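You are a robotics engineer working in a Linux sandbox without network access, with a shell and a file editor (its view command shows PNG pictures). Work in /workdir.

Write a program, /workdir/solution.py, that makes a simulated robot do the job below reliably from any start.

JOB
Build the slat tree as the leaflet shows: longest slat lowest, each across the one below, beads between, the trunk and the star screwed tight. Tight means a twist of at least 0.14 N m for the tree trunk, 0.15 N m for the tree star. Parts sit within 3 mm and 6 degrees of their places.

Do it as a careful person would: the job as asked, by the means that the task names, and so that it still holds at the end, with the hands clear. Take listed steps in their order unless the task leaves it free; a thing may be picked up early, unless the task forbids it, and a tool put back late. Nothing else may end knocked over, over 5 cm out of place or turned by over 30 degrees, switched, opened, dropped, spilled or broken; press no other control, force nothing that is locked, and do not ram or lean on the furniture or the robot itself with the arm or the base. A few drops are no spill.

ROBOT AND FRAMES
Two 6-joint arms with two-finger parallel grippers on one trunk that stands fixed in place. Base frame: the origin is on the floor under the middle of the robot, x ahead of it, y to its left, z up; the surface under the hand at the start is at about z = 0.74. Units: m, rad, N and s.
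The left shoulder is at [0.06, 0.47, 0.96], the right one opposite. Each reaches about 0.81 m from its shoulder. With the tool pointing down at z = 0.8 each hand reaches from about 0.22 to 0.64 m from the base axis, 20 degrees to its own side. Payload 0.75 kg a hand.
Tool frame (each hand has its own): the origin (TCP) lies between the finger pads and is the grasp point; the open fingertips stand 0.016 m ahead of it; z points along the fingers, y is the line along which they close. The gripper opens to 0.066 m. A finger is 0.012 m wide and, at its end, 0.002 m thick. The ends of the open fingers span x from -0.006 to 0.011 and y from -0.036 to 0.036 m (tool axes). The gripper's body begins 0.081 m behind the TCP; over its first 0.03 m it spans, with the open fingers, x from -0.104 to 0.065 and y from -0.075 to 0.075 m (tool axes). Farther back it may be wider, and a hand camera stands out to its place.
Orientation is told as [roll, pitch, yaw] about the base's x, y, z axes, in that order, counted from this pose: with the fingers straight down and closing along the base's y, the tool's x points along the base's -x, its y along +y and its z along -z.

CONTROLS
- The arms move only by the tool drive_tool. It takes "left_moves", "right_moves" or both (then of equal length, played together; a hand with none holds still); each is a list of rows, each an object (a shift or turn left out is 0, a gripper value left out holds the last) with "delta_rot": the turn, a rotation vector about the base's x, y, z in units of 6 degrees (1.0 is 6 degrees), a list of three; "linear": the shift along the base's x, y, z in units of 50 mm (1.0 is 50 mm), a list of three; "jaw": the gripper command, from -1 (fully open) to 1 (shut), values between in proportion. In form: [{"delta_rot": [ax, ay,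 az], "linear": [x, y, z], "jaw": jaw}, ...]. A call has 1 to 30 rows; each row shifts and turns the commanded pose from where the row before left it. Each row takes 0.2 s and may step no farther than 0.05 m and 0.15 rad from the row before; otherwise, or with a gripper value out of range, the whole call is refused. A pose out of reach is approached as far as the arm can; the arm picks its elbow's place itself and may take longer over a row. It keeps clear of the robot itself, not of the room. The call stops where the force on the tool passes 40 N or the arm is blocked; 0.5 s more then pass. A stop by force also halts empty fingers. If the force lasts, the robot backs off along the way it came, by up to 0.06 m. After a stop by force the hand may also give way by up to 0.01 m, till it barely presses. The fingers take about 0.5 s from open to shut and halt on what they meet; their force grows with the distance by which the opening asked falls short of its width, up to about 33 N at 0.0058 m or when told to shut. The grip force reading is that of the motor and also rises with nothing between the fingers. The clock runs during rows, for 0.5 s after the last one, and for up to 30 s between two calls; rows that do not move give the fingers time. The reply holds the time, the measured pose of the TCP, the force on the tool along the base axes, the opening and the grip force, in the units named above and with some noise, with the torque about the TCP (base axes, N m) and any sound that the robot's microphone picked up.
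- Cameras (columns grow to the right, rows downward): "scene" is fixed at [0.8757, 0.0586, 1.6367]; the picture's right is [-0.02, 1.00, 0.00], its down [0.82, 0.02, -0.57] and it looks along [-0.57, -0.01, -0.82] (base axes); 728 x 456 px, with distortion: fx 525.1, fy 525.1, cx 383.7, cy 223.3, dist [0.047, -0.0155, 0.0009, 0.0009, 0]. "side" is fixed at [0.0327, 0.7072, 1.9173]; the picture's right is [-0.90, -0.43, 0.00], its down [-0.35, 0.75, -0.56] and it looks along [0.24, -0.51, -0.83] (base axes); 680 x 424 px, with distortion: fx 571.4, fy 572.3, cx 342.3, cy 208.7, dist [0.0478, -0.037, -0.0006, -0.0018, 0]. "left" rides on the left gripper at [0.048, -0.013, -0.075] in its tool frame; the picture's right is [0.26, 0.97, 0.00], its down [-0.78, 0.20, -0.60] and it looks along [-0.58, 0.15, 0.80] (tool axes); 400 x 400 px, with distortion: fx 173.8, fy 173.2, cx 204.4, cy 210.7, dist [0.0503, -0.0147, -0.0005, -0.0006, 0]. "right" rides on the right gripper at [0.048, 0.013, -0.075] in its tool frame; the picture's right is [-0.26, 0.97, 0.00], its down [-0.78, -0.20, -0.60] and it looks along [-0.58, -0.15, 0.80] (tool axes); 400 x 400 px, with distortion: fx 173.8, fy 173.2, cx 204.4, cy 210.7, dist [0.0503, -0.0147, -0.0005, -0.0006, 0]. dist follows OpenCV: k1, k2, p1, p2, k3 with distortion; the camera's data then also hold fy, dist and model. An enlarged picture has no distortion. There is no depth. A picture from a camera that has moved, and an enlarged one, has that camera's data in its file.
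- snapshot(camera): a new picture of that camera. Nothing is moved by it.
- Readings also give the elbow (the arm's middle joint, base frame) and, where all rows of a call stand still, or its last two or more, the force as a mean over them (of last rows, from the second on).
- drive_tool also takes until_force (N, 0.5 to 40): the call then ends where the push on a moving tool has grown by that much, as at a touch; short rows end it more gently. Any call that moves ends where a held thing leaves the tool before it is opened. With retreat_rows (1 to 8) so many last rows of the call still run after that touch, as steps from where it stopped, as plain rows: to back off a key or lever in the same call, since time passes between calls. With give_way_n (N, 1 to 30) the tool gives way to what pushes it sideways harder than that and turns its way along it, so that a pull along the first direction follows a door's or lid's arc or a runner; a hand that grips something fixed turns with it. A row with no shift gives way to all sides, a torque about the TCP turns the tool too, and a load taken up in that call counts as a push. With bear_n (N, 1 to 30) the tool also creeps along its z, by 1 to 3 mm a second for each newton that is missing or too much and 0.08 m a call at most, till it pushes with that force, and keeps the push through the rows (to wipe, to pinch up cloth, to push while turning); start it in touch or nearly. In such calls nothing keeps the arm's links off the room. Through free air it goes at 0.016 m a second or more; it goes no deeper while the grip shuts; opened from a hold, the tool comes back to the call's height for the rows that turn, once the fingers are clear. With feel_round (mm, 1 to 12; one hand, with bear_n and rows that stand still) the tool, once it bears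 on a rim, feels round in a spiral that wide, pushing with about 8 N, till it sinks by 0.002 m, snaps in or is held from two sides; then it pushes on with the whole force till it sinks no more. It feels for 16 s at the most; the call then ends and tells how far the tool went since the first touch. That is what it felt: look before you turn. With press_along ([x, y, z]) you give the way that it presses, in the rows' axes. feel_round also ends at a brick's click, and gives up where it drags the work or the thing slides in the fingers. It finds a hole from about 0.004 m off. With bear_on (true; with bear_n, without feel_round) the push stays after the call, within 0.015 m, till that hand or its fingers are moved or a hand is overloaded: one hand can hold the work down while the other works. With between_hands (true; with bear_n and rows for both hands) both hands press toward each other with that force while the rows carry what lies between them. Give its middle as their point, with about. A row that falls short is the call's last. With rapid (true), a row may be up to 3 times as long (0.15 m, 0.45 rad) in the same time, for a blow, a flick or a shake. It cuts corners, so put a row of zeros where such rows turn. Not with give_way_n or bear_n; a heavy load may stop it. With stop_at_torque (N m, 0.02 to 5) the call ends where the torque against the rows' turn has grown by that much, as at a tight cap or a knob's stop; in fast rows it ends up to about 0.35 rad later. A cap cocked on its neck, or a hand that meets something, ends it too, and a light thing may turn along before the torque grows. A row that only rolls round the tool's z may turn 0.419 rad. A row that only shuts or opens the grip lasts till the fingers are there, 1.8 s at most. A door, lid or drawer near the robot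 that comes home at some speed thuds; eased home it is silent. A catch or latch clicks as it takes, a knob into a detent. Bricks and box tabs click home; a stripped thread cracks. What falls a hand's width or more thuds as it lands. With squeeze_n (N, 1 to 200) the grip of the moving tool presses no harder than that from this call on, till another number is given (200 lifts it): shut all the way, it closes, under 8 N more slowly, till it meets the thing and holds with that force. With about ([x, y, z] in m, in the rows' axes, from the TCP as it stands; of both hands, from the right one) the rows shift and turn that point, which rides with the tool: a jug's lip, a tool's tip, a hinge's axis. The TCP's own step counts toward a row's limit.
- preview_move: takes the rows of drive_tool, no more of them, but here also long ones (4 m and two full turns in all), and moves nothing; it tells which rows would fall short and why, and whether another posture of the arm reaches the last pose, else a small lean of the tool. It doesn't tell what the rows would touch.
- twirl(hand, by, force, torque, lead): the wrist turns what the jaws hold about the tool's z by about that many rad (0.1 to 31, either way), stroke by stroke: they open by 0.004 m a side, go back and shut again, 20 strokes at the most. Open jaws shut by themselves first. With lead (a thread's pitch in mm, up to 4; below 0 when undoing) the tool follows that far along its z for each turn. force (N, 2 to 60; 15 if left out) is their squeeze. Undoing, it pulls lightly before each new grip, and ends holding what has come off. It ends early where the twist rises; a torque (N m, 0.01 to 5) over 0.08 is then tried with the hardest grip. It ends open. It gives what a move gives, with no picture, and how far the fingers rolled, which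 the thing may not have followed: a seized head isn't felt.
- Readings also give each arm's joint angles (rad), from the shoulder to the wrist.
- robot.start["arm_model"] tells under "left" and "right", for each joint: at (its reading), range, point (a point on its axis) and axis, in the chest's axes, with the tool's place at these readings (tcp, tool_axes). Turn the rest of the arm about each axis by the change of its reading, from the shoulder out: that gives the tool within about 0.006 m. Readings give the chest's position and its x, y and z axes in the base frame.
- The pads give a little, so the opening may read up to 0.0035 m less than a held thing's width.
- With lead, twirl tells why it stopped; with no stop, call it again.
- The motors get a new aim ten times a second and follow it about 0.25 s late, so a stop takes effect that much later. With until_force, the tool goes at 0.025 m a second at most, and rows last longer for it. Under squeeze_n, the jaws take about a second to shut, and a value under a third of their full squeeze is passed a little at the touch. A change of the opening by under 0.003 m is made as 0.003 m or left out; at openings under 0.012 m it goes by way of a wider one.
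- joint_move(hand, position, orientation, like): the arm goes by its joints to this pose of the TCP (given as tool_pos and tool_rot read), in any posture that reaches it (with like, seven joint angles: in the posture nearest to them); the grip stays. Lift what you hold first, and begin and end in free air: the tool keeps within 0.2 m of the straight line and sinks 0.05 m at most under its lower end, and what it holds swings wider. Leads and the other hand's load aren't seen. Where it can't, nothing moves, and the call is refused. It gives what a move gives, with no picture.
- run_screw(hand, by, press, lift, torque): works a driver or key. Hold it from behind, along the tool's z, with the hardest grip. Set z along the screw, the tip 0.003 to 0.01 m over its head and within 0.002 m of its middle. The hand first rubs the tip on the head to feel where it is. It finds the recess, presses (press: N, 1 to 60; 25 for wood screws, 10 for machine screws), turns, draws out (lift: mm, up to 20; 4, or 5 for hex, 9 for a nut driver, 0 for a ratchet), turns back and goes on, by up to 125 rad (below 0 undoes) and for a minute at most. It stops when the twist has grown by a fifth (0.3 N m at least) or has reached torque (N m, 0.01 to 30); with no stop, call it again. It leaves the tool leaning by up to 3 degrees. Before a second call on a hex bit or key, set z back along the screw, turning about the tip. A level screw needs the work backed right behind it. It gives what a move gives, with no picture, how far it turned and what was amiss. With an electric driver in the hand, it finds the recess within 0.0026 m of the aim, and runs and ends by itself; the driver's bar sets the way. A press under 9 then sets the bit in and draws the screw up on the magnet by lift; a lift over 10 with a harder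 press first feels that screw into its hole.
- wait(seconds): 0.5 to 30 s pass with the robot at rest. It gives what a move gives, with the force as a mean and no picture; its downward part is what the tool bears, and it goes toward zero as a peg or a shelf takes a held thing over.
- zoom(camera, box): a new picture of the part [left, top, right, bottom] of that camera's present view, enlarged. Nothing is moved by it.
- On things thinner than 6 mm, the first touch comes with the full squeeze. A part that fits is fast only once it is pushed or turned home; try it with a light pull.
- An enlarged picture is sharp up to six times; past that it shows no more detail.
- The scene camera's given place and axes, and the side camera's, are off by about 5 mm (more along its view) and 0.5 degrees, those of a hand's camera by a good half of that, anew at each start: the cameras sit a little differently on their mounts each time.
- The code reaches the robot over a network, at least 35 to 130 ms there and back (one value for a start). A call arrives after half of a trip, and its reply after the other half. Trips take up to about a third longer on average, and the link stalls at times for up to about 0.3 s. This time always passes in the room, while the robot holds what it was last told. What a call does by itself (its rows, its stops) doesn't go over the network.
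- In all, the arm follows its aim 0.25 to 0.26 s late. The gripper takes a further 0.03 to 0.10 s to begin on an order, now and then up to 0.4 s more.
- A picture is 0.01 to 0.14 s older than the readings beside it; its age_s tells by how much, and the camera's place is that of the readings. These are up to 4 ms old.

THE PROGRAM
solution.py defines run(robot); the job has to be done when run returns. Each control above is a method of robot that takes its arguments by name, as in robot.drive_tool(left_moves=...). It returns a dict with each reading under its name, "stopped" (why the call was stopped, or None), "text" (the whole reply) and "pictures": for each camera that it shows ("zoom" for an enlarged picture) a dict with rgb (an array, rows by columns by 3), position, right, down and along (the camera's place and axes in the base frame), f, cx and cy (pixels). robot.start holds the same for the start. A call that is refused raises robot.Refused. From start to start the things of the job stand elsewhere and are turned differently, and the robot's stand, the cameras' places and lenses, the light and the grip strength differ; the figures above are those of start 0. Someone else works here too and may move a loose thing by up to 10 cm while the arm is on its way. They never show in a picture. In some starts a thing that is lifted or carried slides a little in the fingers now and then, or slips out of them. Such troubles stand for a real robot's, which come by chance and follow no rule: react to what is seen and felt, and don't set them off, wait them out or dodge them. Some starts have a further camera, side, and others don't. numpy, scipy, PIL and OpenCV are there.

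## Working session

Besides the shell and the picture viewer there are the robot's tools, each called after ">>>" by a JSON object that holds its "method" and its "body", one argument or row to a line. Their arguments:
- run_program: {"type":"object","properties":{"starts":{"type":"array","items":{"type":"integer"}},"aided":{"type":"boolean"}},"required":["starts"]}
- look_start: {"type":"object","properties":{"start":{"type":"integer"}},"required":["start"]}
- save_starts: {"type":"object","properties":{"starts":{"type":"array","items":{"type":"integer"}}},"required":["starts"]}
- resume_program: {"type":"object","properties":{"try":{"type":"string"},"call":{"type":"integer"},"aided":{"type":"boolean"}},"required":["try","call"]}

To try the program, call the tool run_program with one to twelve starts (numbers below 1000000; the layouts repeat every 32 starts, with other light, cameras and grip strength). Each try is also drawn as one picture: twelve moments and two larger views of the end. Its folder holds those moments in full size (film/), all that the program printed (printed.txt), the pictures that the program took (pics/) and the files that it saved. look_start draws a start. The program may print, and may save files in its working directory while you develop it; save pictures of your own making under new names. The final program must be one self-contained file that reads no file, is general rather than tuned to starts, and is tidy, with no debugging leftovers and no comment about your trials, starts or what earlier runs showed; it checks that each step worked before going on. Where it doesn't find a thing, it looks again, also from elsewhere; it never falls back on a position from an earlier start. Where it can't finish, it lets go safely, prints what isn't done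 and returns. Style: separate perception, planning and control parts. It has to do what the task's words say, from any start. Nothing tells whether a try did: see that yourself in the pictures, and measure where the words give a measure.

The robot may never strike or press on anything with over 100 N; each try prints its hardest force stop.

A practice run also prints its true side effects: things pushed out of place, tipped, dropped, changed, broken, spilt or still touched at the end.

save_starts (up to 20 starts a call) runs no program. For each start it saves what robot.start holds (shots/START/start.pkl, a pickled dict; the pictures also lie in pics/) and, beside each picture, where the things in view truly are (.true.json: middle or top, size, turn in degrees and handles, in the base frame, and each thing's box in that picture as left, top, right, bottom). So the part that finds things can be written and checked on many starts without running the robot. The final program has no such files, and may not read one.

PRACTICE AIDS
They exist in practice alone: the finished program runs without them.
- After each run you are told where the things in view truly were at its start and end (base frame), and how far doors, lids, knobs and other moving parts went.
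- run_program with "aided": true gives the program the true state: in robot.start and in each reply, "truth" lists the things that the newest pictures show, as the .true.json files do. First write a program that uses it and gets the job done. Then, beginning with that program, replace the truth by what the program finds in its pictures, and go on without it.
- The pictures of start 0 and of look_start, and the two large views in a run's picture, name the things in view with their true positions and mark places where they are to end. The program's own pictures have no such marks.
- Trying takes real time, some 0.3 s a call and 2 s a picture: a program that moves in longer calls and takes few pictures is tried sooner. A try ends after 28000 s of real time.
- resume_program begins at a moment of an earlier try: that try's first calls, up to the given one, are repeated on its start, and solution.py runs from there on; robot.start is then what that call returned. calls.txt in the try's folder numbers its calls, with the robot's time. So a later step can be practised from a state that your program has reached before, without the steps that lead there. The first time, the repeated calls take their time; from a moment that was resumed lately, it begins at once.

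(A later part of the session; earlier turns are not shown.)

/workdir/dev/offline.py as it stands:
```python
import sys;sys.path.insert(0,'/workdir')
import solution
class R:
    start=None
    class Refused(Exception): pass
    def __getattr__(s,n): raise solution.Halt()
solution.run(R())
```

```bash
cd /workdir; cat src/50_control* src/54_skills*
```

```text
# ======================================================================================
# Control, 1: one arm
# ======================================================================================


class Setback(Exception):
    """Something didn't go as planned. The job looks again and repeats the step."""


def line(start, end, step):
    """Poses on the straight way between two, without the first, at most a step apart."""
    shift, rotation = end[:3, 3] - start[:3, 3], turn_vector(end[:3, :3] @ start[:3, :3].T)
    count = int(max(1, np.ceil(norm(shift) / step), np.ceil(norm(rotation) / (4 * step))))
    return [frame(start[:3, 3] + k / count * shift, turn(k / count * rotation) @ start[:3, :3]) for k in range(1, count + 1)]


def row(start, end):
    return {'linear': ((end[:3, 3] - start[:3, 3]) / (50 * MM)).tolist(),
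            'delta_rot': (turn_vector(end[:3, :3] @ start[:3, :3].T) / (6 * DEG)).tolist()}


STILL = {'linear': [0.0, 0.0, 0.0]}


class Hand(HandModel):
    """Moves one arm. A joint that turns back is first led across the dead band of its friction."""

    SAG = np.array([0, -15, -10, 0, 4, 0]) / 1000
    DRAG = np.array([2.2, 12, 9, 3.5, 5, 2]) / 1000

    def __init__(self, robot, world, name):
        super().__init__(world, name, robot.start)
        self.robot, self.sense = robot, np.zeros(6)
        self.aim = POINTING_DOWN        # the commanded axes
        self.lag = np.zeros(3)          # how far the command lies beyond what the tool presses on
        self.way_out, self.opening = [], FULL_GAP
        self.twist = 0.0

    def drive(self, rows, **options):
        """Plays rows, and tells whether they ended at a twist that was asked for."""
        for first in range(0, len(rows), 30):
            part = rows[first:first + 30]
            reply = self.robot.drive_tool(**{self.name + '_moves': part}, **options)
            for hand in self.world.hands:
                hand.take_reply(reply)
            self.twist = float(reply[self.name + '_ft_torque'][2])
            for step in part:
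                self.aim = turn(6 * DEG * np.array(step.get('delta_rot', (0, 0, 0)))) @ self.aim
            for hand in self.world.hands if reply['stopped'] else ():       # a stop drops both hands' commands
                hand.sense, hand.aim, hand.lag = np.zeros(6), hand.reading[:3, :3], np.zeros(3)
            for hand in self.world.hands:
                load = hand.load()
                if load and hand.gap < 0.4 * HOLDS[load.kind][1]:
                    self.world.forget(load)
                    raise Setback(f'the {load.kind} slipped out of the {hand.name} hand')
            if reply['stopped'] and 'stop_at_torque' in options and 'torque' in reply['stopped']:
                return True
            if reply['stopped']:
                raise Setback(f'the {self.name} hand was stopped: {reply["stopped"]}')
        return False

    def command(self, q=None):
        """The pose that has to be commanded for the joints to rest at some readings, or where they are."""
        return self.chain.pose((self.arm.read if q is None else q) + self.SAG + self.DRAG * self.sense)

    def follow(self, path):
        """Takes the joints through a list of readings."""
        rows, last, command = [], self.arm.read, self.command()
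        for q in path:
            self.sense, last = np.clip(self.sense + (q - last) / 0.0005, -1, 1), q
            for pose in line(command, self.command(q), 0.036):
                rows.append(row(command, pose))
                command = pose
        self.drive(rows + [STILL] * 2)

    def slide(self, *poses, step=10 * MM):
        ends = (self.pose(),) + poses
        self.follow([self.joints_for(pose) for a, b in zip(ends, poses) for pose in line(a, b, step)])

    def swing(self, stops):
        path = []
        for a, b in zip([self.arm.read] + stops, stops):
            count = int(np.ceil(np.abs((b - a) / [0.08, 0.08, 0.08, 0.12, 0.12, 0.12]).max())) + 2
            path += [a + (b - a) * (1 - np.cos(k / count * np.pi)) / 2 for k in range(1, count + 1)]
        self.follow(path)

    def nudge(self, shift, step=2.5 * MM):
        """A short straight shift. Only the waist is led, since the other joints keep their sense."""
        across = level(self.arm.read[0] + np.pi / 2)
        sideways, lead = shift @ across, np.zeros(3)
        if abs(sideways) < 0.3 * MM:
            shift = shift - sideways * across
        else:
            lead = (np.sign(sideways) - self.sense[0]) * self.DRAG[0] * self.distance(self.tool.place()) * across
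            self.sense[0] = np.sign(sideways)
        count, before = int(np.ceil(norm(shift) / step + 1e-6)), self.arm.read
        self.drive([row(np.eye(4), frame(shift / count + (k == 0) * lead)) for k in range(count)] + [STILL] * 2)
        moved = self.arm.read - before
        self.sense[1:] = np.where(np.abs(moved) > 0.004, np.sign(moved), self.sense)[1:]

    def miss(self, pose, point):
        """How far a point that rides with the tool is from where a pose of the tool would have it."""
        return carry(pose, point) - carry(self.pose(), point)

    def sink(self, pose, point=(0, 0, PAD)):
        """Nudges down to a pose, again where friction holds the arm short of its height."""
        for _ in range(3):
            self.nudge(self.miss(pose, point))
            if self.miss(pose, point)[2] > -1.5 * MM:
                break

    def press(self, shift):
        """Moves the command on against what the tool may touch; the soft joints make that a push."""
        before = self.tool.place()
        self.lag = self.lag + shift
        self.nudge(shift)
        self.lag = self.lag - (self.tool.place() - before)

    def bear(self, depth, slope=0.0):
        """Presses down, and by the slope forward, with the command about so far below the tool."""
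        way = slope * unit(self.pose()[:3, 2] * (1, 1, 0)) - UP
        for _ in range(3):
            if abs(depth + self.lag[2]) > 3 * MM:
                self.press(min(depth + self.lag[2], 12 * MM) * way)

    def ease(self):
        lag, self.lag = self.lag, np.zeros(3)
        if norm(lag) > 2 * MM:
            self.nudge(-lag, 5 * MM)

    def grip(self, gap):
        self.drive([{'jaw': float(np.clip(1 - 2 * gap / FULL_GAP, -1, 1))}])

    def holds(self, width):
        """Shuts the fingers and tells whether they met something of that width."""
        self.grip(0)
        return max(width - 5 * MM, 0.4 * width) < self.gap < width + 2.5 * MM

    def roll(self, angle, step=0.4, **options):
        """Turns the last joint alone; positive is clockwise as the hand sees it."""
        if norm(turn_vector(self.aim @ self.reading[:3, :3].T)) > 5 * DEG:
            self.aim = self.command()[:3, :3]
        count, before = int(np.ceil(abs(angle) / step)), self.arm.read[5]
        stopped = self.drive([{'delta_rot': (self.aim[:, 2] * angle / count / (6 * DEG)).tolist()}] * count + [STILL], **options)
        self.way_out = [pose @ frame(axes=turn_z(self.arm.read[5] - before)) for pose in self.way_out]
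        return stopped

    def leave(self):
        """Lets go of all but a load, and backs out into free air by the way noted on coming in."""
        self.ease()
        if self.way_out:
            if not self.load() and self.gap < self.opening - 3 * MM:
                self.grip(self.opening)
            way, self.way_out = self.way_out, []
            self.slide(*way)


# ======================================================================================
# Control, 2: skills, each guided and checked by the cameras
# ======================================================================================

IN_HAND = np.r_[np.array([1.0, 0.5, 1.0]) * MM, np.array([0.7, 2.0, 0.7]) * DEG]
HOLDING_DOWN = 24 * MM, -0.3
TIGHT = 0.25        # N m as read, which leaves room for the wrist's friction


class Skills:
    def __init__(self, scene, planner):
        self.scene, self.world, self.planner = scene, scene.world, planner

    def travel(self, hand, pose):
        hand.leave()
        goal = hand.joints_for(pose)
        if np.abs(goal - hand.arm.read).max() > 0.03:
            stops = Router(self.scene, hand, goal, TRAVEL_ROOM).route() or Router(self.scene, hand, goal, 7 * MM).route()
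            if stops is None:
                raise Setback(f'the {hand.name} hand has no free way')
            hand.swing(stops)

    def make_way(self, body, poses, point):
        """Sends the idle hand out of the way of a body's poses, to where it sees the point."""
        hand, other = body.hand, body.hand.other()
        if not other.way_out and not other.load():
            hand.leave()
            rivals = np.vstack([body.balls(q) for q in [hand.arm.read] + [hand.joints_for(pose) for pose in poses]])
            self.travel(other, self.planner.standby(other, point, rivals))

    def sight(self, hand, thing, point, radius=30 * MM):
        """Makes sure that a thing is where it is thought to be, by the hand's own camera if that can see it."""
        view = self.scene.snapshot(hand.name)
        verdicts = [self.scene.measure(view, thing)[thing]]
        if radius or verdicts[0] < 1:
            verdicts.append(self.scene.measure(self.scene.close_up(hand.name, point(), radius or 50 * MM), thing)[thing])
        for name in [hand.other().name] + self.scene.fixed:
            if max(verdicts) < 1 and (min(verdicts) == 0 or thing.parent or len(self.world.family(thing)) > 1):
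                verdicts.append(self.scene.watch([name], point(), max(radius, 0.6 * thing.length, 60 * MM), thing)[thing])
        if max(verdicts) < 1:
            thing.credit = 0
            self.scene.take_stock(view)
            raise Setback(f'the {thing.kind} is not where it was')

    def approach(self, grasp):
        """Brings the open fingers round a thing."""
        hand, thing = grasp.hand, grasp.thing
        hand.leave()
        hand.grip(grasp.opening)
        self.travel(hand, grasp.pose(grasp.hover))
        self.sight(hand, thing, lambda: carry(grasp.pose(), (0, 0, PAD)), 30 * MM * (thing.kind in ('base', 'trunk') or thing.lying()))
        hand.way_out, hand.opening = [grasp.pose(grasp.hover)], grasp.opening
        hand.slide(grasp.pose(max(grasp.hover - 15 * MM, 20 * MM)), grasp.pose(20 * MM), step=6 * MM)
        self.sight(hand, thing, lambda: carry(grasp.pose(), (0, 0, PAD)), 0)
        for rise in (10 * MM, 4 * MM, 0):
            hand.sink(grasp.pose(rise))

    def pick(self, grasp):
        hand, thing = grasp.hand, grasp.thing
        self.approach(grasp)
        if not hand.holds(grasp.width):
            raise Setback(f'the fingers missed the {thing.kind}')
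        error = hand.miss(grasp.pose(), (0, 0, PAD)) @ hand.pose()[:3, :3] * (1, 0, 1)
        self.world.reset(thing, shifted(grasp.grip, error), hand.tool, IN_HAND)
        lifts = [shifted(hand.pose(), rise * MM * UP) for rise in (45, 30, 18)]
        space = Space(self.scene, Body.of(hand))
        hand.way_out = [next((pose for pose in lifts if space.gaps(hand.joints_for(pose)).min() > 12 * MM),
                             lifts[-1 if thing.kind == 'slat' else 0])]
        hand.leave()
        self.sight(hand, thing, thing.place, max(25 * MM, thing.length / 4, HOLDS[thing.kind][3] / 2))

    def carry_over(self, hand, target, aside=np.zeros(3)):
        """Brings a load over a target. Gives the tool's pose for each height, and the depth to be had."""
        load = hand.load()
        _, yaw, depth = self.planner.lowering(hand, load, load.local, target, hand.arm.read)
        if yaw is None:
            raise Setback(f'the {load.kind} cannot be brought down as it is held')

        def goal(rise):
            return target.pose(yaw, rise) @ inverse(load.local)

        pose = shifted(goal(HOVER), goal(0)[:3, :3] @ aside * (1, 1, 0))
        if Space(self.scene, Body.of(hand)).cost([goal(HOVER), pose]) == np.inf:
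            pose = goal(HOVER)
        self.make_way(Body.of(hand), [pose, goal(0), goal(-depth)], target.point())
        self.travel(hand, pose)
        self.world.loosen(load, SLID / 6)
        hand.way_out, hand.opening = [goal(HOVER)], np.clip(hand.gap + 15 * MM, HOLDS[load.kind][0], FULL_GAP)
        return goal, depth

    def set_down(self, hand, target):
        load = hand.load()
        goal, _ = self.carry_over(hand, target)
        self.scene.measure(self.scene.snapshot(hand.name))
        hand.slide(goal(18 * MM), step=6 * MM)
        if load.kind in ('trunk', 'star'):      # these topple unless they are truly upright
            self.scene.watch(self.scene.cameras, load.above(HOLDS[load.kind][3] / 2), 0.6 * HOLDS[load.kind][3])
            hand.slide(goal(12 * MM))
        for rise in (8 * MM, 2 * MM):
            hand.sink(goal(rise), load.local[:3, 3])
        hand.press(-(load.place()[2] - target.point()[2] + 3 * MM) * UP)
        self.world.reset(load, resting(load.place(), heading(load.pose())), None, spread(2, 3, 0.1, 0.05))
        hand.grip(hand.opening)
        hand.way_out = [shifted(hand.pose(), (HOLDS[load.kind][3] - HOLDS[load.kind][2] + HOVER) * UP)]
        hand.leave()
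        self.sight(hand, load, load.place, 0)

    def line_up(self, hand, goal, target, base):
        """Comes down to just over a pin while all cameras compare it with the load's hole."""
        load, other = hand.load(), hand.other().name
        hand.slide(goal(HOVER), goal(20 * MM), step=6 * MM)
        hand.sink(goal(13 * MM), load.local[:3, 3])
        whole = self.scene.watch([other] + self.scene.fixed, load.place(), max(0.55 * load.length, 30 * MM), base)
        near = self.scene.watch([hand.name], target.point() + 13 * MM * UP, 30 * MM, base)
        if max(whole[load], near[load]) < 1:
            self.sight(hand, load, load.place, 0)
        hand.sink(goal(8 * MM), load.local[:3, 3])
        self.scene.watch([other], target.point() + 8 * MM * UP, 30 * MM, base)
        hand.sink(goal(4 * MM), load.local[:3, 3])
        for rise in (3 * MM, 2 * MM):
            if norm(hand.miss(goal(0), load.local[:3, 3])[:2]) > 0.7 * MM:
                hand.nudge(hand.miss(goal(rise), load.local[:3, 3]))
        return norm(hand.miss(goal(0), load.local[:3, 3])[:2]) < 1.3 * MM

    def enter(self, hand, target, base, entry):
        """Presses a load gently on its pin, and tells whether it is seen to be over it by the entry."""
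        load = hand.load()
        hand.press(-(4 * MM - target.sunk(load)) * UP)
        while target.sunk(load) < entry + 2 * MM and hand.lag[2] > -11 * MM:
            hand.press(-3 * MM * UP)
        self.world.loosen(load, SLID / 3)
        self.world.loosen(base, spread(0.5))
        verdicts = self.scene.watch([hand.other().name, hand.name], target.point(), max(0.45 * load.length, 30 * MM), base)
        if verdicts[load] < 1:
            self.sight(hand, load, load.place, 0)
        return target.sunk(load) > entry and norm((load.place() - target.point())[:2]) < 4 * MM

    def thread(self, hand, target, pin, entry):
        """Lowers a load's hole over a pin, by the entry at least, and on as far as the hand has room."""
        load, base = hand.load(), pin.root()
        goal, depth = self.carry_over(hand, target, np.array([-15, 22 * hand.side, 0]) * MM)
        self.world.loosen(base, spread(0.5))
        self.sight(hand, pin, lambda: (target.point() + load.place()) / 2, 45 * MM)
        doubt = self.world.doubt(load, pin, target.point())
        for offset in np.array([0, 0, 2.5, -2.5]) * MM:
            target.offset = offset * doubt
            if self.line_up(hand, goal, target, base) and self.enter(hand, target, base, entry):
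                break
            hand.ease()
        else:
            raise Setback(f'the {load.kind} does not go over its pin')
        while target.screwed and hand.lag[2] > -8 * MM and target.sunk(load) < 14 * MM:
            hand.press(-3 * MM * UP)
        while target.sunk(load) < depth - 3 * MM:
            before = target.sunk(load)
            hand.press(hand.miss(goal(-min(depth - 1 * MM, before + 20 * MM)), load.local[:3, 3]))
            if target.sunk(load) < before + 3 * MM:
                break

    def hold_down(self, hand, base, yaw, lean):
        """Presses the base on the table so that it cannot turn."""
        self.make_way(Body(hand, PRESS_GAP), press_approach(base, yaw, lean), base.place())
        hand.leave()
        hand.grip(PRESS_GAP)
        self.travel(hand, press_approach(base, yaw, lean)[0])
        self.sight(hand, base, lambda: base.above(STUD_TOP))
        poses = press_approach(base, yaw, lean)
        hand.way_out, hand.opening = poses[1::-1], 0
        hand.slide(poses[1])
        for pose in poses[2:]:
            hand.sink(pose)
        hand.bear(*HOLDING_DOWN)
        self.world.loosen(base, spread(1))
        self.world.loosen(hand.tool, spread(1, 0.3, 1, 0.3))
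        self.sight(hand, base, lambda: base.above(STUD_TOP))
        if hand.lag[2] > -12 * MM:
            raise Setback('the fingertips missed the base')

    def stroke(self, hand, part, end):
        """Turns a gripped part clockwise up to a reading of the wrist, and tells whether it came tight."""
        before, tight = hand.arm.read[5], False
        depth = 10 * MM if part.kind == 'star' else 0       # a push would squeeze the thin rod out of the pads
        for _ in range(4):
            if tight or hand.arm.read[5] > end - 0.15:
                break
            hand.bear(depth)
            if hand.roll(end - hand.arm.read[5], 0.11, stop_at_torque=0.2) or hand.twist > 0.13:
                hand.other().bear(*HOLDING_DOWN)
                hand.bear(depth)
                tight = any(hand.roll(0.04) or hand.twist >= TIGHT for _ in range(8))
        hand.ease()
        part.local = part.local @ frame(axes=turn_z(before - hand.arm.read[5]))
        return tight

    def regrip(self, grasp, base, period):
        """Opens, winds the wrist back and shuts on the same part again."""
        hand, part = grasp.hand, grasp.thing
        hand.grip(grasp.opening)
        if hand.arm.read[5] - period > -3:
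            hand.roll(-period)
        self.world.loosen(base, spread(1.5, 3))
        self.world.loosen(part, spread(0.1, 3, 0.8, 0.3))
        self.scene.watch([hand.other().name], part.above(20 * MM), 35 * MM, base)
        self.sight(hand, part, part.place, 0)
        miss = part.above(carry(grasp.local, (0, 0, PAD))[2]) - carry(hand.pose(), (0, 0, PAD))
        if norm(miss[:2]) > 1 * MM or abs(miss[2]) > 3 * MM:
            hand.nudge(miss)
        if not hand.holds(grasp.width):
            raise Setback(f'the fingers missed the {part.kind}')

    def wrench(self, hand, base, yaw, lean, sweep):
        """One stroke on the trunk's collar, taken from the side. Gives the greatest twist."""
        hand.leave()
        hand.grip(42 * MM)
        self.travel(hand, collar_pose(base, yaw, lean, 0.07))
        self.sight(hand, base, lambda: base.above(BASE_HEIGHT + 20 * MM), 40 * MM)
        hand.way_out, hand.opening = [collar_pose(base, yaw, lean, 0.07)], 44 * MM
        hand.slide(collar_pose(base, yaw, lean, 0.022))
        hand.slide(collar_pose(base, yaw, lean), step=5 * MM)
        if not hand.holds(2 * COLLAR_RADIUS):
            raise Setback("the fingers missed the trunk's collar")
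        twists = []
        for k in range(1, int(round(sweep / (6 * DEG))) + 1):
            hand.drive([{'delta_rot': [0, 0, -0.25]}] * 4 + [STILL] * 2)
            hand.way_out = [collar_pose(base, yaw - k * 6 * DEG, lean, 0.07)]
            twists.append(hand.twist)
        hand.leave()
        self.world.loosen(base, spread(2))
        return float(np.mean(twists[-3:]))
```

```bash
cd /workdir; cat src/60_job*; cat dev/y1.py
```

```text
# ======================================================================================
# The job
# ======================================================================================

LAYERS = [layer for length in SLAT_LENGTHS for layer in (('slat', length), ('bead', 0))][:-1]
STAR_DRAG = 2.5 * DEG       # the star takes the top slat along a little as it is screwed down
PATIENCE = 7                # setbacks in one step


class Job:
    """Takes whichever step is next by the state of the tree, so that a setback only means looking again."""

    def __init__(self, robot):
        self.robot, self.world = robot, Filter()
        self.hands = self.world.hands = [Hand(robot, self.world, name) for name in ('left', 'right')]
        self.left, self.right = self.hands
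        self.scene = Scene(robot, self.world)
        self.planner = Planner(self.scene)
        self.skills = Skills(self.scene, self.planner)
        self.base = self.stance = None
        self.finished = set()       # parts that are placed, tight or square, and checks that are passed
        self.setbacks, self.troubled = Counter(), False

    def run(self):
        while self.steps_left() and self.setbacks[self.steps_left()[0][0]] < PATIENCE:
            name, step = self.steps_left()[0]
            self.troubled = not self.attempt(name, partial(self.recover, self.setbacks[name]) if self.troubled else step)
        any(self.attempt('clear the hands', self.clear_hands) for _ in range(3))
        left = [name for name, _ in self.steps_left()]
        print('Not done: ' + '; '.join(left) if left else 'The tree is built.')

    def attempt(self, name, step):
        try:
            step()
            return True
        except Exception as trouble:
            print(f'To {name}: {trouble}')
            self.setbacks[name] += 1
            return False

    def recover(self, setbacks):
        """Backs out, takes a load aside or, if that didn't help, lays it down, and looks again."""
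        for hand in self.hands:
            hand.leave()
        for hand in self.hands:
            if hand.load():
                self.put_aside(hand, keep=setbacks % 3 != 2 and hand.load().credit > 0)
        self.look_again()

    # The state of the tree

    def riders(self, thing, *kinds):
        return [rider for rider in self.world.things if thing and rider.parent is thing and rider.kind in kinds]

    @property
    def trunk(self):
        return next(iter(self.riders(self.base, 'trunk')), None)

    @property
    def stack(self):
        return sorted(self.riders(self.trunk, 'slat', 'bead'), key=lambda part: part.local[2, 3])

    @property
    def star(self):
        return next(iter(self.riders(self.trunk, 'star')), None)

    def tip(self):
        return self.trunk.above(TRUNK_HEIGHT)

    def seat(self):
        """The height on the trunk at which the next part comes to rest."""
        return self.stack[-1].local[2, 3] + HOLDS[self.stack[-1].kind][3] if self.stack else COLLAR_HEIGHT

    def slat_yaw(self, k):
        return heading(self.stack[0].pose()) + k // 2 * np.pi / 2 + STAR_DRAG * (k == len(LAYERS) - 1 and not self.star)

    def askew(self, k):
        return wrap(self.slat_yaw(k) - heading(self.stack[k].pose()), np.pi)

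    def steps_left(self):
        stack, done = self.stack, self.finished
        steps = [('look round', 'survey' in done, self.survey),
                 ('set the base within reach', self.base in done and self.base in self.world.things, self.place_base),
                 ('put the trunk on the base', self.trunk, self.set_trunk),
                 ('screw the trunk tight', self.trunk in done, self.screw_trunk)]
        for k, (kind, _) in enumerate(LAYERS):
            steps.append((f'thread {kind} {k // 2 + 1}', k < len(stack), self.add_layer))
            if kind == 'slat' and k:
                steps.append((f'set slat {k // 2 + 1} across', k < len(stack) and stack[k] in done, partial(self.square, k)))
        steps += [('check the slats', 'slats' in done, self.check_slats), ('put the star on', self.star, self.set_star),
                  ('screw the star tight', self.star in done, self.screw_star), ('check the tree', 'tree' in done, self.check_tree)]
        return [(name, step) for name, is_done, step in steps if not is_done]

    # Looking

    def park(self):
        for hand in self.hands:
            hand.leave()
        for hand in self.hands:
            if not hand.load():
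                self.skills.travel(hand, self.planner.parking(hand))

    def look_from_afar(self):
        views = {name: self.scene.snapshot(name) for name in self.scene.fixed}
        for view in views.values():
            self.scene.take_stock(view)
        for point in ((0.38, -0.17), (0.38, 0.17), (0.55, -0.1), (0.55, 0.2)):
            view = self.scene.close_up('scene', np.r_[point, TABLE_Z], 0.19)
            if view:
                self.scene.take_stock(view)
        self.scene.note_clutter(views['scene'])

    def look_from(self, hand, pose):
        q = hand.joints_for(pose)
        if strain(q) < np.inf and Space(self.scene, Body.of(hand), travelling=True).gaps(q).min() > 10 * MM:
            self.skills.travel(hand, pose)
            self.scene.take_stock(self.scene.snapshot(hand.name))

    def survey(self):
        for name in self.scene.fixed:
            self.scene.take_stock(self.scene.view(name, self.robot.start['pictures'][name]))
        self.park()
        self.look_from_afar()
        for hand in self.hands:
            hand.grip(FULL_GAP)
            for pose in self.planner.viewpoints(hand):
                self.look_from(hand, pose)
            self.park()
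        self.finished.add('survey')

    def locate_tree(self):
        """Makes sure of the place and heading of what has been built so far."""
        base = self.base
        self.world.loosen(base, spread(1, 3))
        views = [view for view in (self.scene.close_up(name, base.above(0.1), 0.19) for name in self.scene.fixed) if view]
        if not any(self.scene.measure(view, base)[base] > 0 for view in views):
            if not any(self.scene.relocate(view, base, 0.12) for view in views) and self.trunk in self.finished:
                raise Setback('the tree is not to be seen')
        self.planner.work_spot = base.place()[:2]

    def inspect_top(self):
        """A loose trunk or star may have come off its pin, and a part that was lost may have gone over it."""
        for part in (self.star, self.trunk):
            if part and part not in self.finished:
                if self.scene.watch(self.scene.cameras, part.above(HOLDS[part.kind][3] / 2), 0.6 * HOLDS[part.kind][3], part)[part] < 0:
                    self.world.forget(part)
        if not self.trunk:
            kind, length, pin, height = 'trunk', 0, self.base, STUD_TOP - 8 * MM
        elif len(self.stack) < len(LAYERS):
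            kind, length, pin, height = *LAYERS[len(self.stack)], self.trunk, self.seat()
        else:
            kind, length, pin, height = 'star', 0, self.trunk, TRUNK_HEIGHT - 9 * MM
        if not self.star and not any(hand.load() for hand in self.hands) and pin in self.finished:
            options = [(frame((0, 0, height), turn_z(yaw)), ON_PIN, length) for yaw in (ANY_YAW[:12] if kind in SKEWS else [0])]
            views = (self.scene.close_up(name, pin.above(height + HOLDS[kind][3] / 2), 0.11) for name in self.scene.cameras)
            any(view and self.scene.adopt(view, kind, options, pin) for view in views)

    def look_again(self):
        self.park()
        if self.trunk:
            self.locate_tree()
        if self.base in self.world.things:
            self.inspect_top()
        self.look_from_afar()

    def find(self, kind, length=0):
        """The part of a kind that a hand holds, else the one that lies nearest to the work."""
        def candidates():
            held = [hand.load() for hand in self.hands if hand.load() and hand.load().kind == kind]
            loose = [thing for thing in self.scene.loose(kind, length) if thing.credit > 0]
            spot = self.planner.work_spot
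            return held or sorted(loose, key=lambda thing: (
                len(thing.witnesses) < 2, self.planner.tried[thing], norm(thing.place()[:2] - spot) if kind == 'bead' else 0))

        for hand in self.hands:
            for pose in self.planner.viewpoints(hand):
                if not candidates() and not hand.load():
                    self.look_from(hand, pose)
        if not candidates():
            raise Setback(f'no {kind} is to be seen')
        return candidates()[0]

    # Fetching

    def fetch(self, thing, target, hands):
        """Ends with the thing in a hand that can bring it to the target, if need be by way of the table."""
        for _ in range(3):
            if thing.parent is None:
                grasp = self.planner.grasp_for(thing, target, hands)
                self.planner.tried.update([thing, grasp and (thing, grasp.style)])
                if grasp is None:
                    raise Setback(f'the {thing.kind} is out of reach')
                self.skills.make_way(Body(grasp.hand, grasp.opening), grasp.approach(), np.r_[self.planner.work_spot, TABLE_Z])
                self.skills.pick(grasp)
            hand = next(hand for hand in self.hands if hand.load() is thing)
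            if not target or (hand in hands and self.planner.lowering(hand, thing, thing.local, target)[0] < np.inf):
                return hand
            self.put_aside(hand, target, hands)
        raise Setback(f'no grasp of the {thing.kind} serves')

    def put_aside(self, hand, target=None, hands=(), keep=False):
        load = hand.load()
        place = self.planner.resting_place(hand, load, load.local, target, hands)
        if place is None and not keep:
            raise Setback(f'there is no place to lay the {load.kind} down')
        if place:
            (self.skills.carry_over if keep else self.skills.set_down)(hand, place)

    def hold_base(self, hand, stance=None):
        """Has a hand press on the base, in a given stance or in the best one."""
        if hand.way_out and stance in (None, self.stance):
            return
        hand.leave()
        stances = [stance] if stance else [(hand, *option[1:]) for option in self.planner.presses(hand, self.base)]
        if not stances:
            raise Setback('there is no room to hold the base')
        self.stance = stances[0]
        self.skills.hold_down(hand, self.base, *self.stance[1:])

    # The leaflet's steps

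    def place_base(self):
        base = self.find('base')
        if base.parent is None:
            self.planner.choose_work_spot(base)
            for thing in self.planner.in_the_way():
                self.put_aside(self.fetch(thing, None, self.hands))
        spot = np.r_[self.planner.work_spot, TABLE_Z]
        if base.parent or norm(base.place() - spot) > 3 * MM:
            target = Target(spot.copy)
            self.skills.set_down(self.fetch(base, target, self.hands), target)
        self.base = base
        self.finished.add(base)

    def collar_plan(self):
        """A stance in which one hand holds the base, and the other hand's stroke on the collar."""
        stances = [(hand, *option[1:]) for hand in self.hands for option in self.planner.presses(hand, self.base)[:16:2]]
        for hand, yaw, lean in [self.stance] + stances:
            rivals = Body(hand, PRESS_GAP).balls(hand.joints_for(press_pose(self.base, yaw, lean)))
            stroke = self.planner.collar_stroke(hand.other(), self.base, self.trunk, rivals)
            if stroke:
                return (hand, yaw, lean), stroke
        raise Setback("there is no room to reach the trunk's collar")

    def mount(self, part, pin, height):
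        self.world.reset(part, frame((0, 0, height), turn_z(heading(part.pose()) - heading(pin.pose()))), pin, ON_PIN * (1, 1, 1, 1, 1, 0.3))

    def set_on(self, part, pin, height):
        """Lets a threaded part down on its pin. Held from above, it gets a first turn and stays in the fingers."""
        target = Target(lambda: pin.above(height), spared=self.world.family(self.base), upright=part.kind == 'star', screwed=True)
        hand = self.fetch(part, target, [self.right])
        if pin is self.base:
            self.hold_base(self.left)
        self.skills.thread(hand, target, pin, 2.5 * MM)
        self.hold_base(self.left)
        from_above = slant(part.local) < 8 * DEG
        self.mount(part, pin, part.place()[2] - pin.place()[2])
        hand.way_out = [shifted(hand.pose(), 55 * MM * UP)]
        if from_above:
            self.skills.stroke(hand, part, 2.5)
        else:
            hand.leave()

    def take_hold(self, grasp, period):
        """Has the fingers shut on a part that is to be turned, with the wrist wound back."""
        self.hold_base(self.left)
        if grasp.hand.way_out:
            grasp.hand.opening = grasp.opening
            self.skills.regrip(grasp, self.base, period)
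        else:
            self.skills.approach(grasp)
            if not grasp.hand.holds(grasp.width):
                raise Setback(f'the fingers missed the {grasp.thing.kind}')

    def set_trunk(self):
        self.set_on(self.find('trunk'), self.base, STUD_TOP)

    def screw_trunk(self):
        trunk, hand = self.trunk, self.right
        grasp = Grasp(hand, trunk, hand.azimuth(trunk.place()) + 2.5 - heading(trunk.pose()), 0)
        for _ in range(10):
            if trunk.local[2, 3] < BASE_HEIGHT + 1 * MM:
                break
            self.take_hold(grasp, 5.1)
            grasp.opening = 18 * MM
            if self.skills.stroke(hand, trunk, 2.55):
                break
        hand.leave()
        stance, stroke = self.collar_plan()
        holder = stance[0]
        holder.other().leave()
        self.hold_base(holder, stance)
        if not any(self.skills.wrench(holder.other(), self.base, *stroke) > 0.18 for _ in range(5)):
            raise Setback('the trunk is not tight yet')
        self.finished.add(trunk)
        holder.leave()

    def add_layer(self):
        k, seat = len(self.stack), self.seat()
        part = self.find(*LAYERS[k])
        if k == 0:
            yaws = self.planner.first_heading(self.left, self.base, part, self.tip()) + ANY_YAW[::6]
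        else:
            yaws = self.slat_yaw(k) + ANY_YAW[::12] if part.kind == 'slat' else ANY_YAW
        target = Target(self.tip, yaws, TRUNK_HEIGHT - seat, self.world.family(self.base))
        hand = self.fetch(part, target, self.hands)
        self.skills.thread(hand, target, self.trunk, 5 * MM)
        self.mount(part, self.trunk, seat)
        try:
            hand.leave()
            self.world.loosen(self.base, spread(0.7))
            self.scene.watch([hand.other().name], part.place(), max(0.6 * part.length, 40 * MM), part)
            self.skills.sight(hand, part, part.place, 0)
        except Setback:
            self.world.forget(part)
            raise

    def square(self, k):
        """Sets a slat across the one below by shutting the fingers on it."""
        slat = self.stack[k]
        for _ in range(4):
            grasp = abs(self.askew(k)) > 2.2 * DEG and self.planner.squaring(
                slat, np.clip(self.askew(k), -10 * DEG, 10 * DEG), self.world.family(self.base))
            if not grasp:
                break
            self.skills.make_way(Body(grasp.hand, grasp.opening), grasp.approach(), self.tip())
            self.skills.approach(grasp)
            if grasp.hand.holds(grasp.width):
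                slat.local = slat.local @ frame(axes=turn_z(wrap(heading(grasp.hand.pose()) - heading(slat.pose()), np.pi)))
            grasp.hand.leave()
            self.measure_slats([grasp.hand.name, grasp.hand.other().name])
        if abs(self.askew(k)) > 5 * DEG:
            raise Setback('the slat is not square to the one below')
        self.finished.add(slat)

    def measure_slats(self, cameras):
        self.world.loosen(self.base, spread(0.7))
        for slat in self.stack[::2]:
            self.world.loosen(slat, spread(0.2, 3))
        return self.scene.watch(cameras, self.trunk.above(0.1), 0.13, self.base)

    def check_slats(self, limit=3.5 * DEG):
        verdicts = self.measure_slats(self.scene.cameras)
        if any(verdicts[slat] < 0 for slat in self.stack[::2]):
            raise Setback('not all slats are to be seen in their places')
        self.finished -= {self.stack[k] for k in range(2, len(LAYERS), 2) if abs(self.askew(k)) > limit}
        self.finished.add('slats')

    def set_star(self):
        self.set_on(self.find('star'), self.trunk, TRUNK_HEIGHT)

    def screw_star(self):
        star, hand = self.star, self.right
        grasp = min((Grasp(hand, star, yaw, 0) for yaw in (0, np.pi)), key=lambda grasp: abs(hand.joints_for(grasp.pose())[5] + 1.2))
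        grasp.opening, grasp.hover = FULL_GAP, 52 * MM
        for _ in range(24):
            self.take_hold(grasp, np.pi)
            if self.skills.stroke(hand, star, 2.4):
                self.finished.add(star)
                return
        raise Setback('the star does not come tight')

    def check_tree(self):
        self.park()
        self.locate_tree()
        self.check_slats(5 * DEG)
        self.finished.add('tree')

    def clear_hands(self):
        for hand in self.hands:
            hand.leave()
            if hand.load():
                self.put_aside(hand)
        self.park()


def run(robot):
    Job(robot).run()

# ---- dev wrapper: logging only ----
import pickle,time,traceback,os
np.set_printoptions(precision=1,suppress=True,linewidth=200)
LOG=[];REPLAY=None;STOP=None;RESUME=None;HOOK=None
import glob,io,sys
if os.path.exists('/workdir/dev/opt.py'): exec(open('/workdir/dev/opt.py').read())
def folder(n):
    a,_,b=str(n).partition('.');return glob.glob('/workdir/runs/%03d_start%s'%(int(a),b or '*'))[0]
class Halt(BaseException): pass
class Spy:
    def __init__(s,r):
        s.r=r;s.start=r.start;s.Refused=r.Refused;s.tag='';s.n=0;s.old=[];s.clock=0;s.depth=0;s.out=open('trace.txt','w');s.truth=None;s.skip=None
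        if REPLAY:
            d=folder(REPLAY[0]);s.start=pickle.load(open(d+'/start.pkl','rb'))
            s.old=[e for f in sorted(glob.glob(d+'/log_*.pkl')) for e in pickle.load(open(f,'rb'))];s.old=([None]*(s.old[0]['n']-1)+s.old)[:REPLAY[1]]
    def say(s,*a): print('%4d %5.0f %s'%(s.n,s.clock,' '*s.depth),*a,file=s.out,flush=True)
    def __getattr__(s,n):
        def f(**k):
            if s.n<len(s.old):
                e=s.old[s.n];assert (e['kind']=='pic')==(n in('snapshot','zoom')),(s.n,n)
                r=e['r'] if e['kind']=='move' else dict(pictures={'zoom' if n=='zoom' else k['camera']:e['pic']},truth=e['truth'])
                if s.n==len(s.old)-1: s.say('-- live from here')
            else: r=getattr(s.r,n)(**k)
            s.n+=1;s.clock=r.get('clock',s.clock)
            if n in('snapshot','zoom'): LOG.append(dict(kind='pic',tag=s.tag,cam=k['camera'],pic=list(r['pictures'].values())[0],truth=r.get('truth'),n=s.n));s.truth=r.get('truth')
            else:
                LOG.append(dict(kind='move',tag=s.tag,call=n,args=k,r={a:b for a,b in r.items() if a!='pictures'},n=s.n))
                odd=[l for l in r['text'].split('\n') if any(w in l.lower() for w in('sound','heard','thud','click','crack','short'))]
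                if r['stopped'] or odd: s.say('!!',r['stopped'],odd)
            return r
        return f
def label(x):
    if isinstance(x,Hand): return x.name
    if isinstance(x,Thing): return x.kind+('%d'%round(x.length/MM) if x.length else '')
    if isinstance(x,Grasp): return 'G(%s %s lean%.0f off%.0f c%.2f)'%(x.hand.name,label(x.thing),x.style[1]/DEG,x.style[2]/MM,x.cost)
    if isinstance(x,(float,np.floating)): return '%.3g'%x
    if isinstance(x,(int,str,bool,np.bool_)): return str(x)
    if isinstance(x,np.ndarray) and x.shape==(4,4): return str((x[:3,3]/MM).round().astype(int))
    return ''
NAMES={'tree slat':'slat','barrel bead':'bead','cast stone base':'base','tree trunk':'trunk','tree star':'star','trunk holder':'holder'}
def instrument(spy,job):
    def wrapm(cls,name,after=None):
        g=getattr(cls,name)
        def f(self,*a,**k):
            spy.say(name,*[l for l in map(label,a) if l]);spy.depth+=1;old=spy.tag;spy.tag=name
            try:
                r=g(self,*a,**k)
                if after: spy.say('=',after(self,a,r))
                return r
            except Setback as e:
                if not hasattr(e,'said'): e.said=1;spy.say('SETBACK',e)
                raise
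            finally: spy.depth-=1;spy.tag=old
        setattr(cls,name,f)
    inv=lambda s,a,r:' '.join('%s(%d,%d)'%(label(t),t.credit,len(t.witnesses)) for t in s.world.things)
    for n in 'survey look_again'.split(): wrapm(Job,n,inv)
    for n in 'recover inspect_top check_slats locate_tree place_base set_trunk screw_trunk add_layer square set_star screw_star check_tree clear_hands put_aside'.split():
        if hasattr(Job,n): wrapm(Job,n)
    def wrapq(cls,name,after):
        g=getattr(cls,name)
        def f(self,*a,**k):
            r=g(self,*a,**k);spy.say(name,after(self,a,r));return r
        setattr(cls,name,f)
    wrapm(Skills,'pick',lambda s,a,r:('gap %.1f'%(a[0].hand.gap/MM),'in hand',str((a[0].thing.local[:3,3]-a[0].grip[:3,3])/MM),str(turn_vector(a[0].thing.local[:3,:3]@a[0].grip[:3,:3].T)/DEG)))
    for n in 'set_down thread hold_down regrip'.split(): wrapm(Skills,n)
    wrapm(Skills,'wrench',lambda s,a,r:r)
    wrapq(Skills,'line_up',lambda s,a,r:(r,str(a[0].miss(a[1](0),a[0].load().local[:3,3])/MM)))
    wrapq(Skills,'stroke',lambda s,a,r:(r,a[0].twist,'q6 %.2f'%a[0].arm.read[5],'z %.1f'%(a[1].local[2,3]/MM)))
    wrapq(Hand,'press',lambda s,a,r:'%s %s lag %s z %.1f'%(s.name,a[0]/MM,s.lag/MM,(s.load() or s.tool).place()[2]/MM))
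    wrapq(Hand,'roll',lambda s,a,r:'%.2f %s %s q6 %.2f'%(a[0],r,s.twist,s.arm.read[5]))
    wrapq(Scene,'relocate',lambda s,a,r:r)
    wrapq(Skills,'enter',lambda s,a,r:(r,str((a[0].load().place()-a[1].point())/MM)))
    wrapq(Job,'measure_slats',lambda s,a,r:str(np.array([s.askew(k) for k in range(2,len(s.stack),2)])/DEG))
    wrapq(Hand,'holds',lambda s,a,r:(r,s.gap))
    def record(view,sightings):
        W=job.world;e=LOG[-1] if LOG else None
        if e and e['kind']=='pic':
            e.update(campose=view.camera.pose(),white=view.camera.white,things=[(t.kind,t.length,t.pose()) for t in W.things],tools=[(h.pose(),h.gap) for h in W.hands])
    g0=Scene.study
    def study(self,view):
        t0=time.process_time();b=view.camera.pose();S=g0(self,view);d=inverse(b)@view.camera.pose();record(view,S)
        spy.say('. %s%s %.1fmm %.1fdeg'%(view.camera.name[:2],'z' if view.lens.distortion is None else '',norm(d[:3,3])/MM,norm(turn_vector(d[:3,:3]))/DEG),' '.join('%s%d%s'%(t.kind[:2].upper() if q.missing else t.kind[:2],min(9,q.share*10),'' if q.missing else '!' if q.amiss else '' if q.seen else '?') for t,q in S.items() if q.points>=8),'%.1fs'%(time.process_time()-t0))
        return S
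    Scene.study=study
    for n in('measure','take_stock'):
        def mk(g):
            def f(self,view,*a):
                r=g(self,view,*a)
                if view: record(view,None)
                return r
            return f
        setattr(Scene,n,mk(getattr(Scene,n)))
    p0=Job.attempt
    def attempt(self,name,step):
        if STOP and STOP in name: raise Halt()
        with open('state_%04d.pkl'%spy.n,'wb') as f: Pk(f).dump((name,job.__dict__))
        def traced():
            try: step()
            except Setback as e:
                if not hasattr(e,'said'): spy.say('SETBACK',e)
                raise
            except Exception: spy.say('CRASH',traceback.format_exc()[-1500:]);print('CRASH');raise
        return p0(self,name,traced)
    Job.attempt=attempt
    u0=Filter.restore
    g1=Filter.update
    def update(self,view,things):
        S=g1(self,view,things)
        if sys._getframe(1).f_code.co_name=='measure': spy.say('  again',' '.join('%s%d%s(%d)'%(t.kind[:2].upper() if q.missing else t.kind[:2],min(9,q.share*10),'!'*(q.amiss and not q.missing),q.merit) for t,q in S.items() if q.points>=8))
        return S
    Filter.update=update
class Pk(pickle.Pickler):
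    def persistent_id(s,o):
        if isinstance(o,Spy): return 'robot'
        if isinstance(o,type) and globals().get(o.__name__) is o and o.__module__==__name__: return 'c:'+o.__name__
def restore(spy,run,n):
    class Un(pickle.Unpickler):
        def persistent_load(s,p): return spy if p=='robot' else globals()[p[2:]]
    name,d=Un(open(folder(run)+'/state_%04d.pkl'%n,'rb')).load()
    job=Job.__new__(Job);job.__dict__.update(d);spy.n=n
    return job
def run(robot):
    spy=Spy(robot);t0=time.time()
    try:
        job=restore(spy,*RESUME) if RESUME else Job(spy)
        instrument(spy,job)
        if HOOK: HOOK(job,spy)
        job.run()
    except Halt: print('halted')
    except Exception: print(traceback.format_exc()[-900:])
    finally:
        print('calls',spy.n,'sim %.0f'%spy.clock,'real %.0f'%(time.time()-t0),'cpu %.0f'%time.process_time())
        LOG[:]=[shrink(e) for e in LOG]
        pickle.dump(spy.start,open('start.pkl','wb'))
        for k in range(0,len(LOG),120): pickle.dump(LOG[k:k+120],open('log_%02d.pkl'%(k//120),'wb'))
def shrink(e): return e
```

```bash
cd /workdir; cat dev/fake.py dev/fall.sh dev/surv.sh dev/build.py; cat dev/lib.py | head -80
```

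```text
"""Kinematic stand-in: belief = truth, for checking the planning on all layouts."""
from lib import *
from lay import truth
import time
class Fake:
    class Refused(Exception): pass
    def __init__(s,n):
        s.start=pickle.load(open(f'../shots/{n}/start.pkl','rb'));s.clock=0;s.state=dict(s.start);s.job=None;s.calls=0;s.tw=0
    def drive_tool(s,**k):
        name=[a for a in k if a.endswith('_moves')][0][:-6];h=[h for h in s.job.hands if h.name==name][0];s.calls+=1
        pose=h.reading.copy();rows=k[name+'_moves'];s.clock+=.2*len(rows)+.7;st=s.state
        for r in rows:
            assert norm(r.get('linear',[0]*3))<=1 and norm(r.get('delta_rot',[0]*3))*6*DEG<=.419
            pose=frame(pose[:3,3]+50*MM*np.array(r.get('linear',[0]*3)),turn(6*DEG*np.array(r.get('delta_rot',[0]*3)))@pose[:3,:3])
            if 'jaw' in r: st[name+'_finger_gap']=max((1-r['jaw'])/2*FULL_GAP,getattr(h,'want',0) if r['jaw']==1 else 0)
        st[name+'_tool_pos']=pose[:3,3];st[name+'_tool_rot']=Rotation.from_matrix(pose[:3,:3]@POINTING_DOWN).as_euler('xyz');st['stopped']=None
        if len(rows)>1 and rows[0].get('delta_rot') and 'linear' not in rows[0]: s.tw+=1
        st[name+'_ft_torque']=[0,0,.3 if s.tw%14 in(12,13) or rows[0].get('delta_rot')==[0,0,-.25] else 0]
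        return st
Hand.SAG=Hand.DRAG=np.zeros(6)
_h=Hand.holds
def holds(s,w): s.want=w;return _h(s,w)
Hand.holds=holds
_p=Hand.press
def press(s,sh):
    if s.opening==0 or (s.load() and s.load().kind in('trunk','star') and s.load().place()[2]>.755 and getattr(s,'n',0)%2): s.lag=s.lag+sh;s.n=0
    else: _p(s,sh)
Hand.press=press
def ease(s): s.lag=np.zeros(3)
Hand.ease=ease
_st=Skills.stroke
def stroke(s,h,p,per):
    r=_st(s,h,p,per);p.local[2,3]=max(p.local[2,3]-.002,BASE_HEIGHT if p.kind=='trunk' else .17);return r and p.kind=='star'
Skills.stroke=stroke
PIC=[0]
def pic(s,*a): PIC[0]+=1;return True
Scene.snapshot=Scene.close_up=Scene.view=pic
Scene.take_stock=Scene.note_clutter=lambda s,v:None
Scene.measure=lambda s,v,sl:set(s.world.things)
OUT=[]
def spy(cls,name,fmt):
    f=getattr(cls,name)
    def g(s,*a,**k):
        r=f(s,*a,**k);t=fmt(s,r,*a)
        if t: OUT.append(t)
        return r
    setattr(cls,name,g)
spy(Skills,'pick',lambda s,r,g:'%s%s%s%d%s%s'%(g.thing.kind[:2]*(not g.thing.length),'%d'%(g.thing.length*1000) if g.thing.length else '',g.hand.name[0].upper(),round(g.style[1]/DEG),'%+d'%round(g.style[2]/MM) if g.style[2] else '','~' if g.cost>.5*abs(g.style[1])+12*abs(g.style[2])+1e-6 else ''))
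spy(Skills,'set_down',lambda s,r,h,t:'(%.2f,%.2f)'%tuple(t.point()[:2]))
spy(Skills,'carry_over',lambda s,r,h,t,*a:'f%d'%((t.depth-r[1])/MM) if t.depth-r[1]>.05 else '')
spy(Job,'collar_plan',lambda s,r:'col[%d %d %d]'%(wrap(r[1][0]-r[0][0].other().azimuth(s.base.place()))/DEG,r[1][1]/DEG,r[1][2]/DEG))
spy(Skills,'hold_down',lambda s,r,h,b,y,l:'hold[%s %d %d]'%(h.name[0],(y-h.azimuth(b.place()))/DEG,l/DEG))
spy(Router,'route',lambda s,r:('' if r and len(r)<4 else 'VIA%s'%(r and len(r)))+('STRAIN' if strain(s.ends[1])==np.inf else ''))
def play(n):
    r=Fake(n);r.job=j=Job(r);from_truth(j.world,truth(n));OUT.clear();PIC[0]=0
    for t in j.world.things: j.scene.footprints[t]=t.balls()[:,:2];t.witnesses={1,2}
    t=time.time();j.run();print(n,'%ds'%(time.time()-t),' '.join(OUT),flush=True);return j
if __name__=='__main__':
    for n in (map(int,sys.argv[1].split(',')) if len(sys.argv)>1 else range(32)): play(n)
export OMP_NUM_THREADS=1; (python fake.py $(seq -s, 0 15) > f1.txt 2>&1 &  python fake.py $(seq -s, 16 31) > f2.txt 2>&1; wait); cat f1.txt f2.txt | grep -v "^The tree\|^Not done" | uniq > f.txt
#!/bin/bash
# offline replay of the logged surveys
cd /workdir; python dev/build.py y1 >/dev/null; mkdir -p /tmp/r; cd /tmp/r; export OMP_NUM_THREADS=1 OPENBLAS_NUM_THREADS=1
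for s in "$@"; do echo "STOP='set the base';REPLAY=('$s',99)" > /workdir/dev/opt.py; python /workdir/dev/offline.py | tail -3 | head -2 | grep -v "halted\|calls"; echo $s $(grep -o " [A-Z][A-Z][0-9]" trace.txt | tr -d '\n') $(tail -1 trace.txt); done; : > /workdir/dev/opt.py
import sys,glob
parts=sorted(glob.glob('/workdir/src/[1-6]*.py'))
if len(sys.argv)>1: parts=[p for p in parts if '/6' not in p or sys.argv[1].startswith('y')]+(['/workdir/dev/xp.py'] if sys.argv[1].startswith('x') else [])+['/workdir/dev/%s.py'%sys.argv[1]]
s=''.join(open(p).read() for p in parts)
compile(s,'solution.py','exec');open('/workdir/solution.py','w').write(s);print(len(s.splitlines()),'lines')
import glob,pickle,sys,numpy as np,cv2
from vw import load,sheet
for _f in sorted(glob.glob('/workdir/src/[1-6]*.py')): exec(compile(open(_f).read(),_f,'exec'))
np.set_printoptions(precision=2,suppress=True,linewidth=200)
def overlay(W,view,things=None,scale=1,fingers=False,gamma=0.75):
    im=(255*np.clip(view.rgb/255,0,1)**gamma).astype(np.uint8)
    if scale!=1: im=cv2.resize(im,None,fx=scale,fy=scale,interpolation=cv2.INTER_CUBIC)
    im=np.ascontiguousarray(im)
    def dot(p,c): cv2.circle(im,tuple(int(v) for v in np.round((p+.5)*scale-.5)),1 if scale>1 or view.lens.focal[0]>400 else 0,c,-1)
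    for t in W.traces(view,W.things if things is None else things):
        for p in view.pixels(carry(t.thing.pose(),t.points)): dot(p,(255,0,255) if t.piece.paint!='red' else (0,255,255))
    if fingers:
        for h in W.hands:
            for f in h.fingers:
                for s in f.solids:
                    for p in view.pixels(carry(f.pose(),outline(view,f,s,300)[0])): dot(p,(255,255,0))
    return im
def from_truth(W,truth,flat=0.4,yaw=0.4):
    for t in truth:
        n=t['name'];z=TABLE_Z;L=0
        if n=='tree slat': L=t['size'][0];k,sh='slat',slat_shape(L)
        elif n=='barrel bead': k,sh='bead',bead_shape()
        elif n=='cast stone base': k,sh='base',base_shape()
        elif n=='tree trunk': k,sh,z='trunk',trunk_shape(),TABLE_Z+TRUNK_SEAT
        elif n=='tree star': k,sh,z='star',star_shape(),TABLE_Z+STAR_SEAT
        elif n=='trunk holder': k,sh='holder',holder_shape()
        else: continue
        W.enter(Thing(k,sh,W.allot(spread(flat,yaw,0.05,0.03)),frame(t['centre'][:2]+[z],turn_z(t['yaw']*DEG)),None,L))
```

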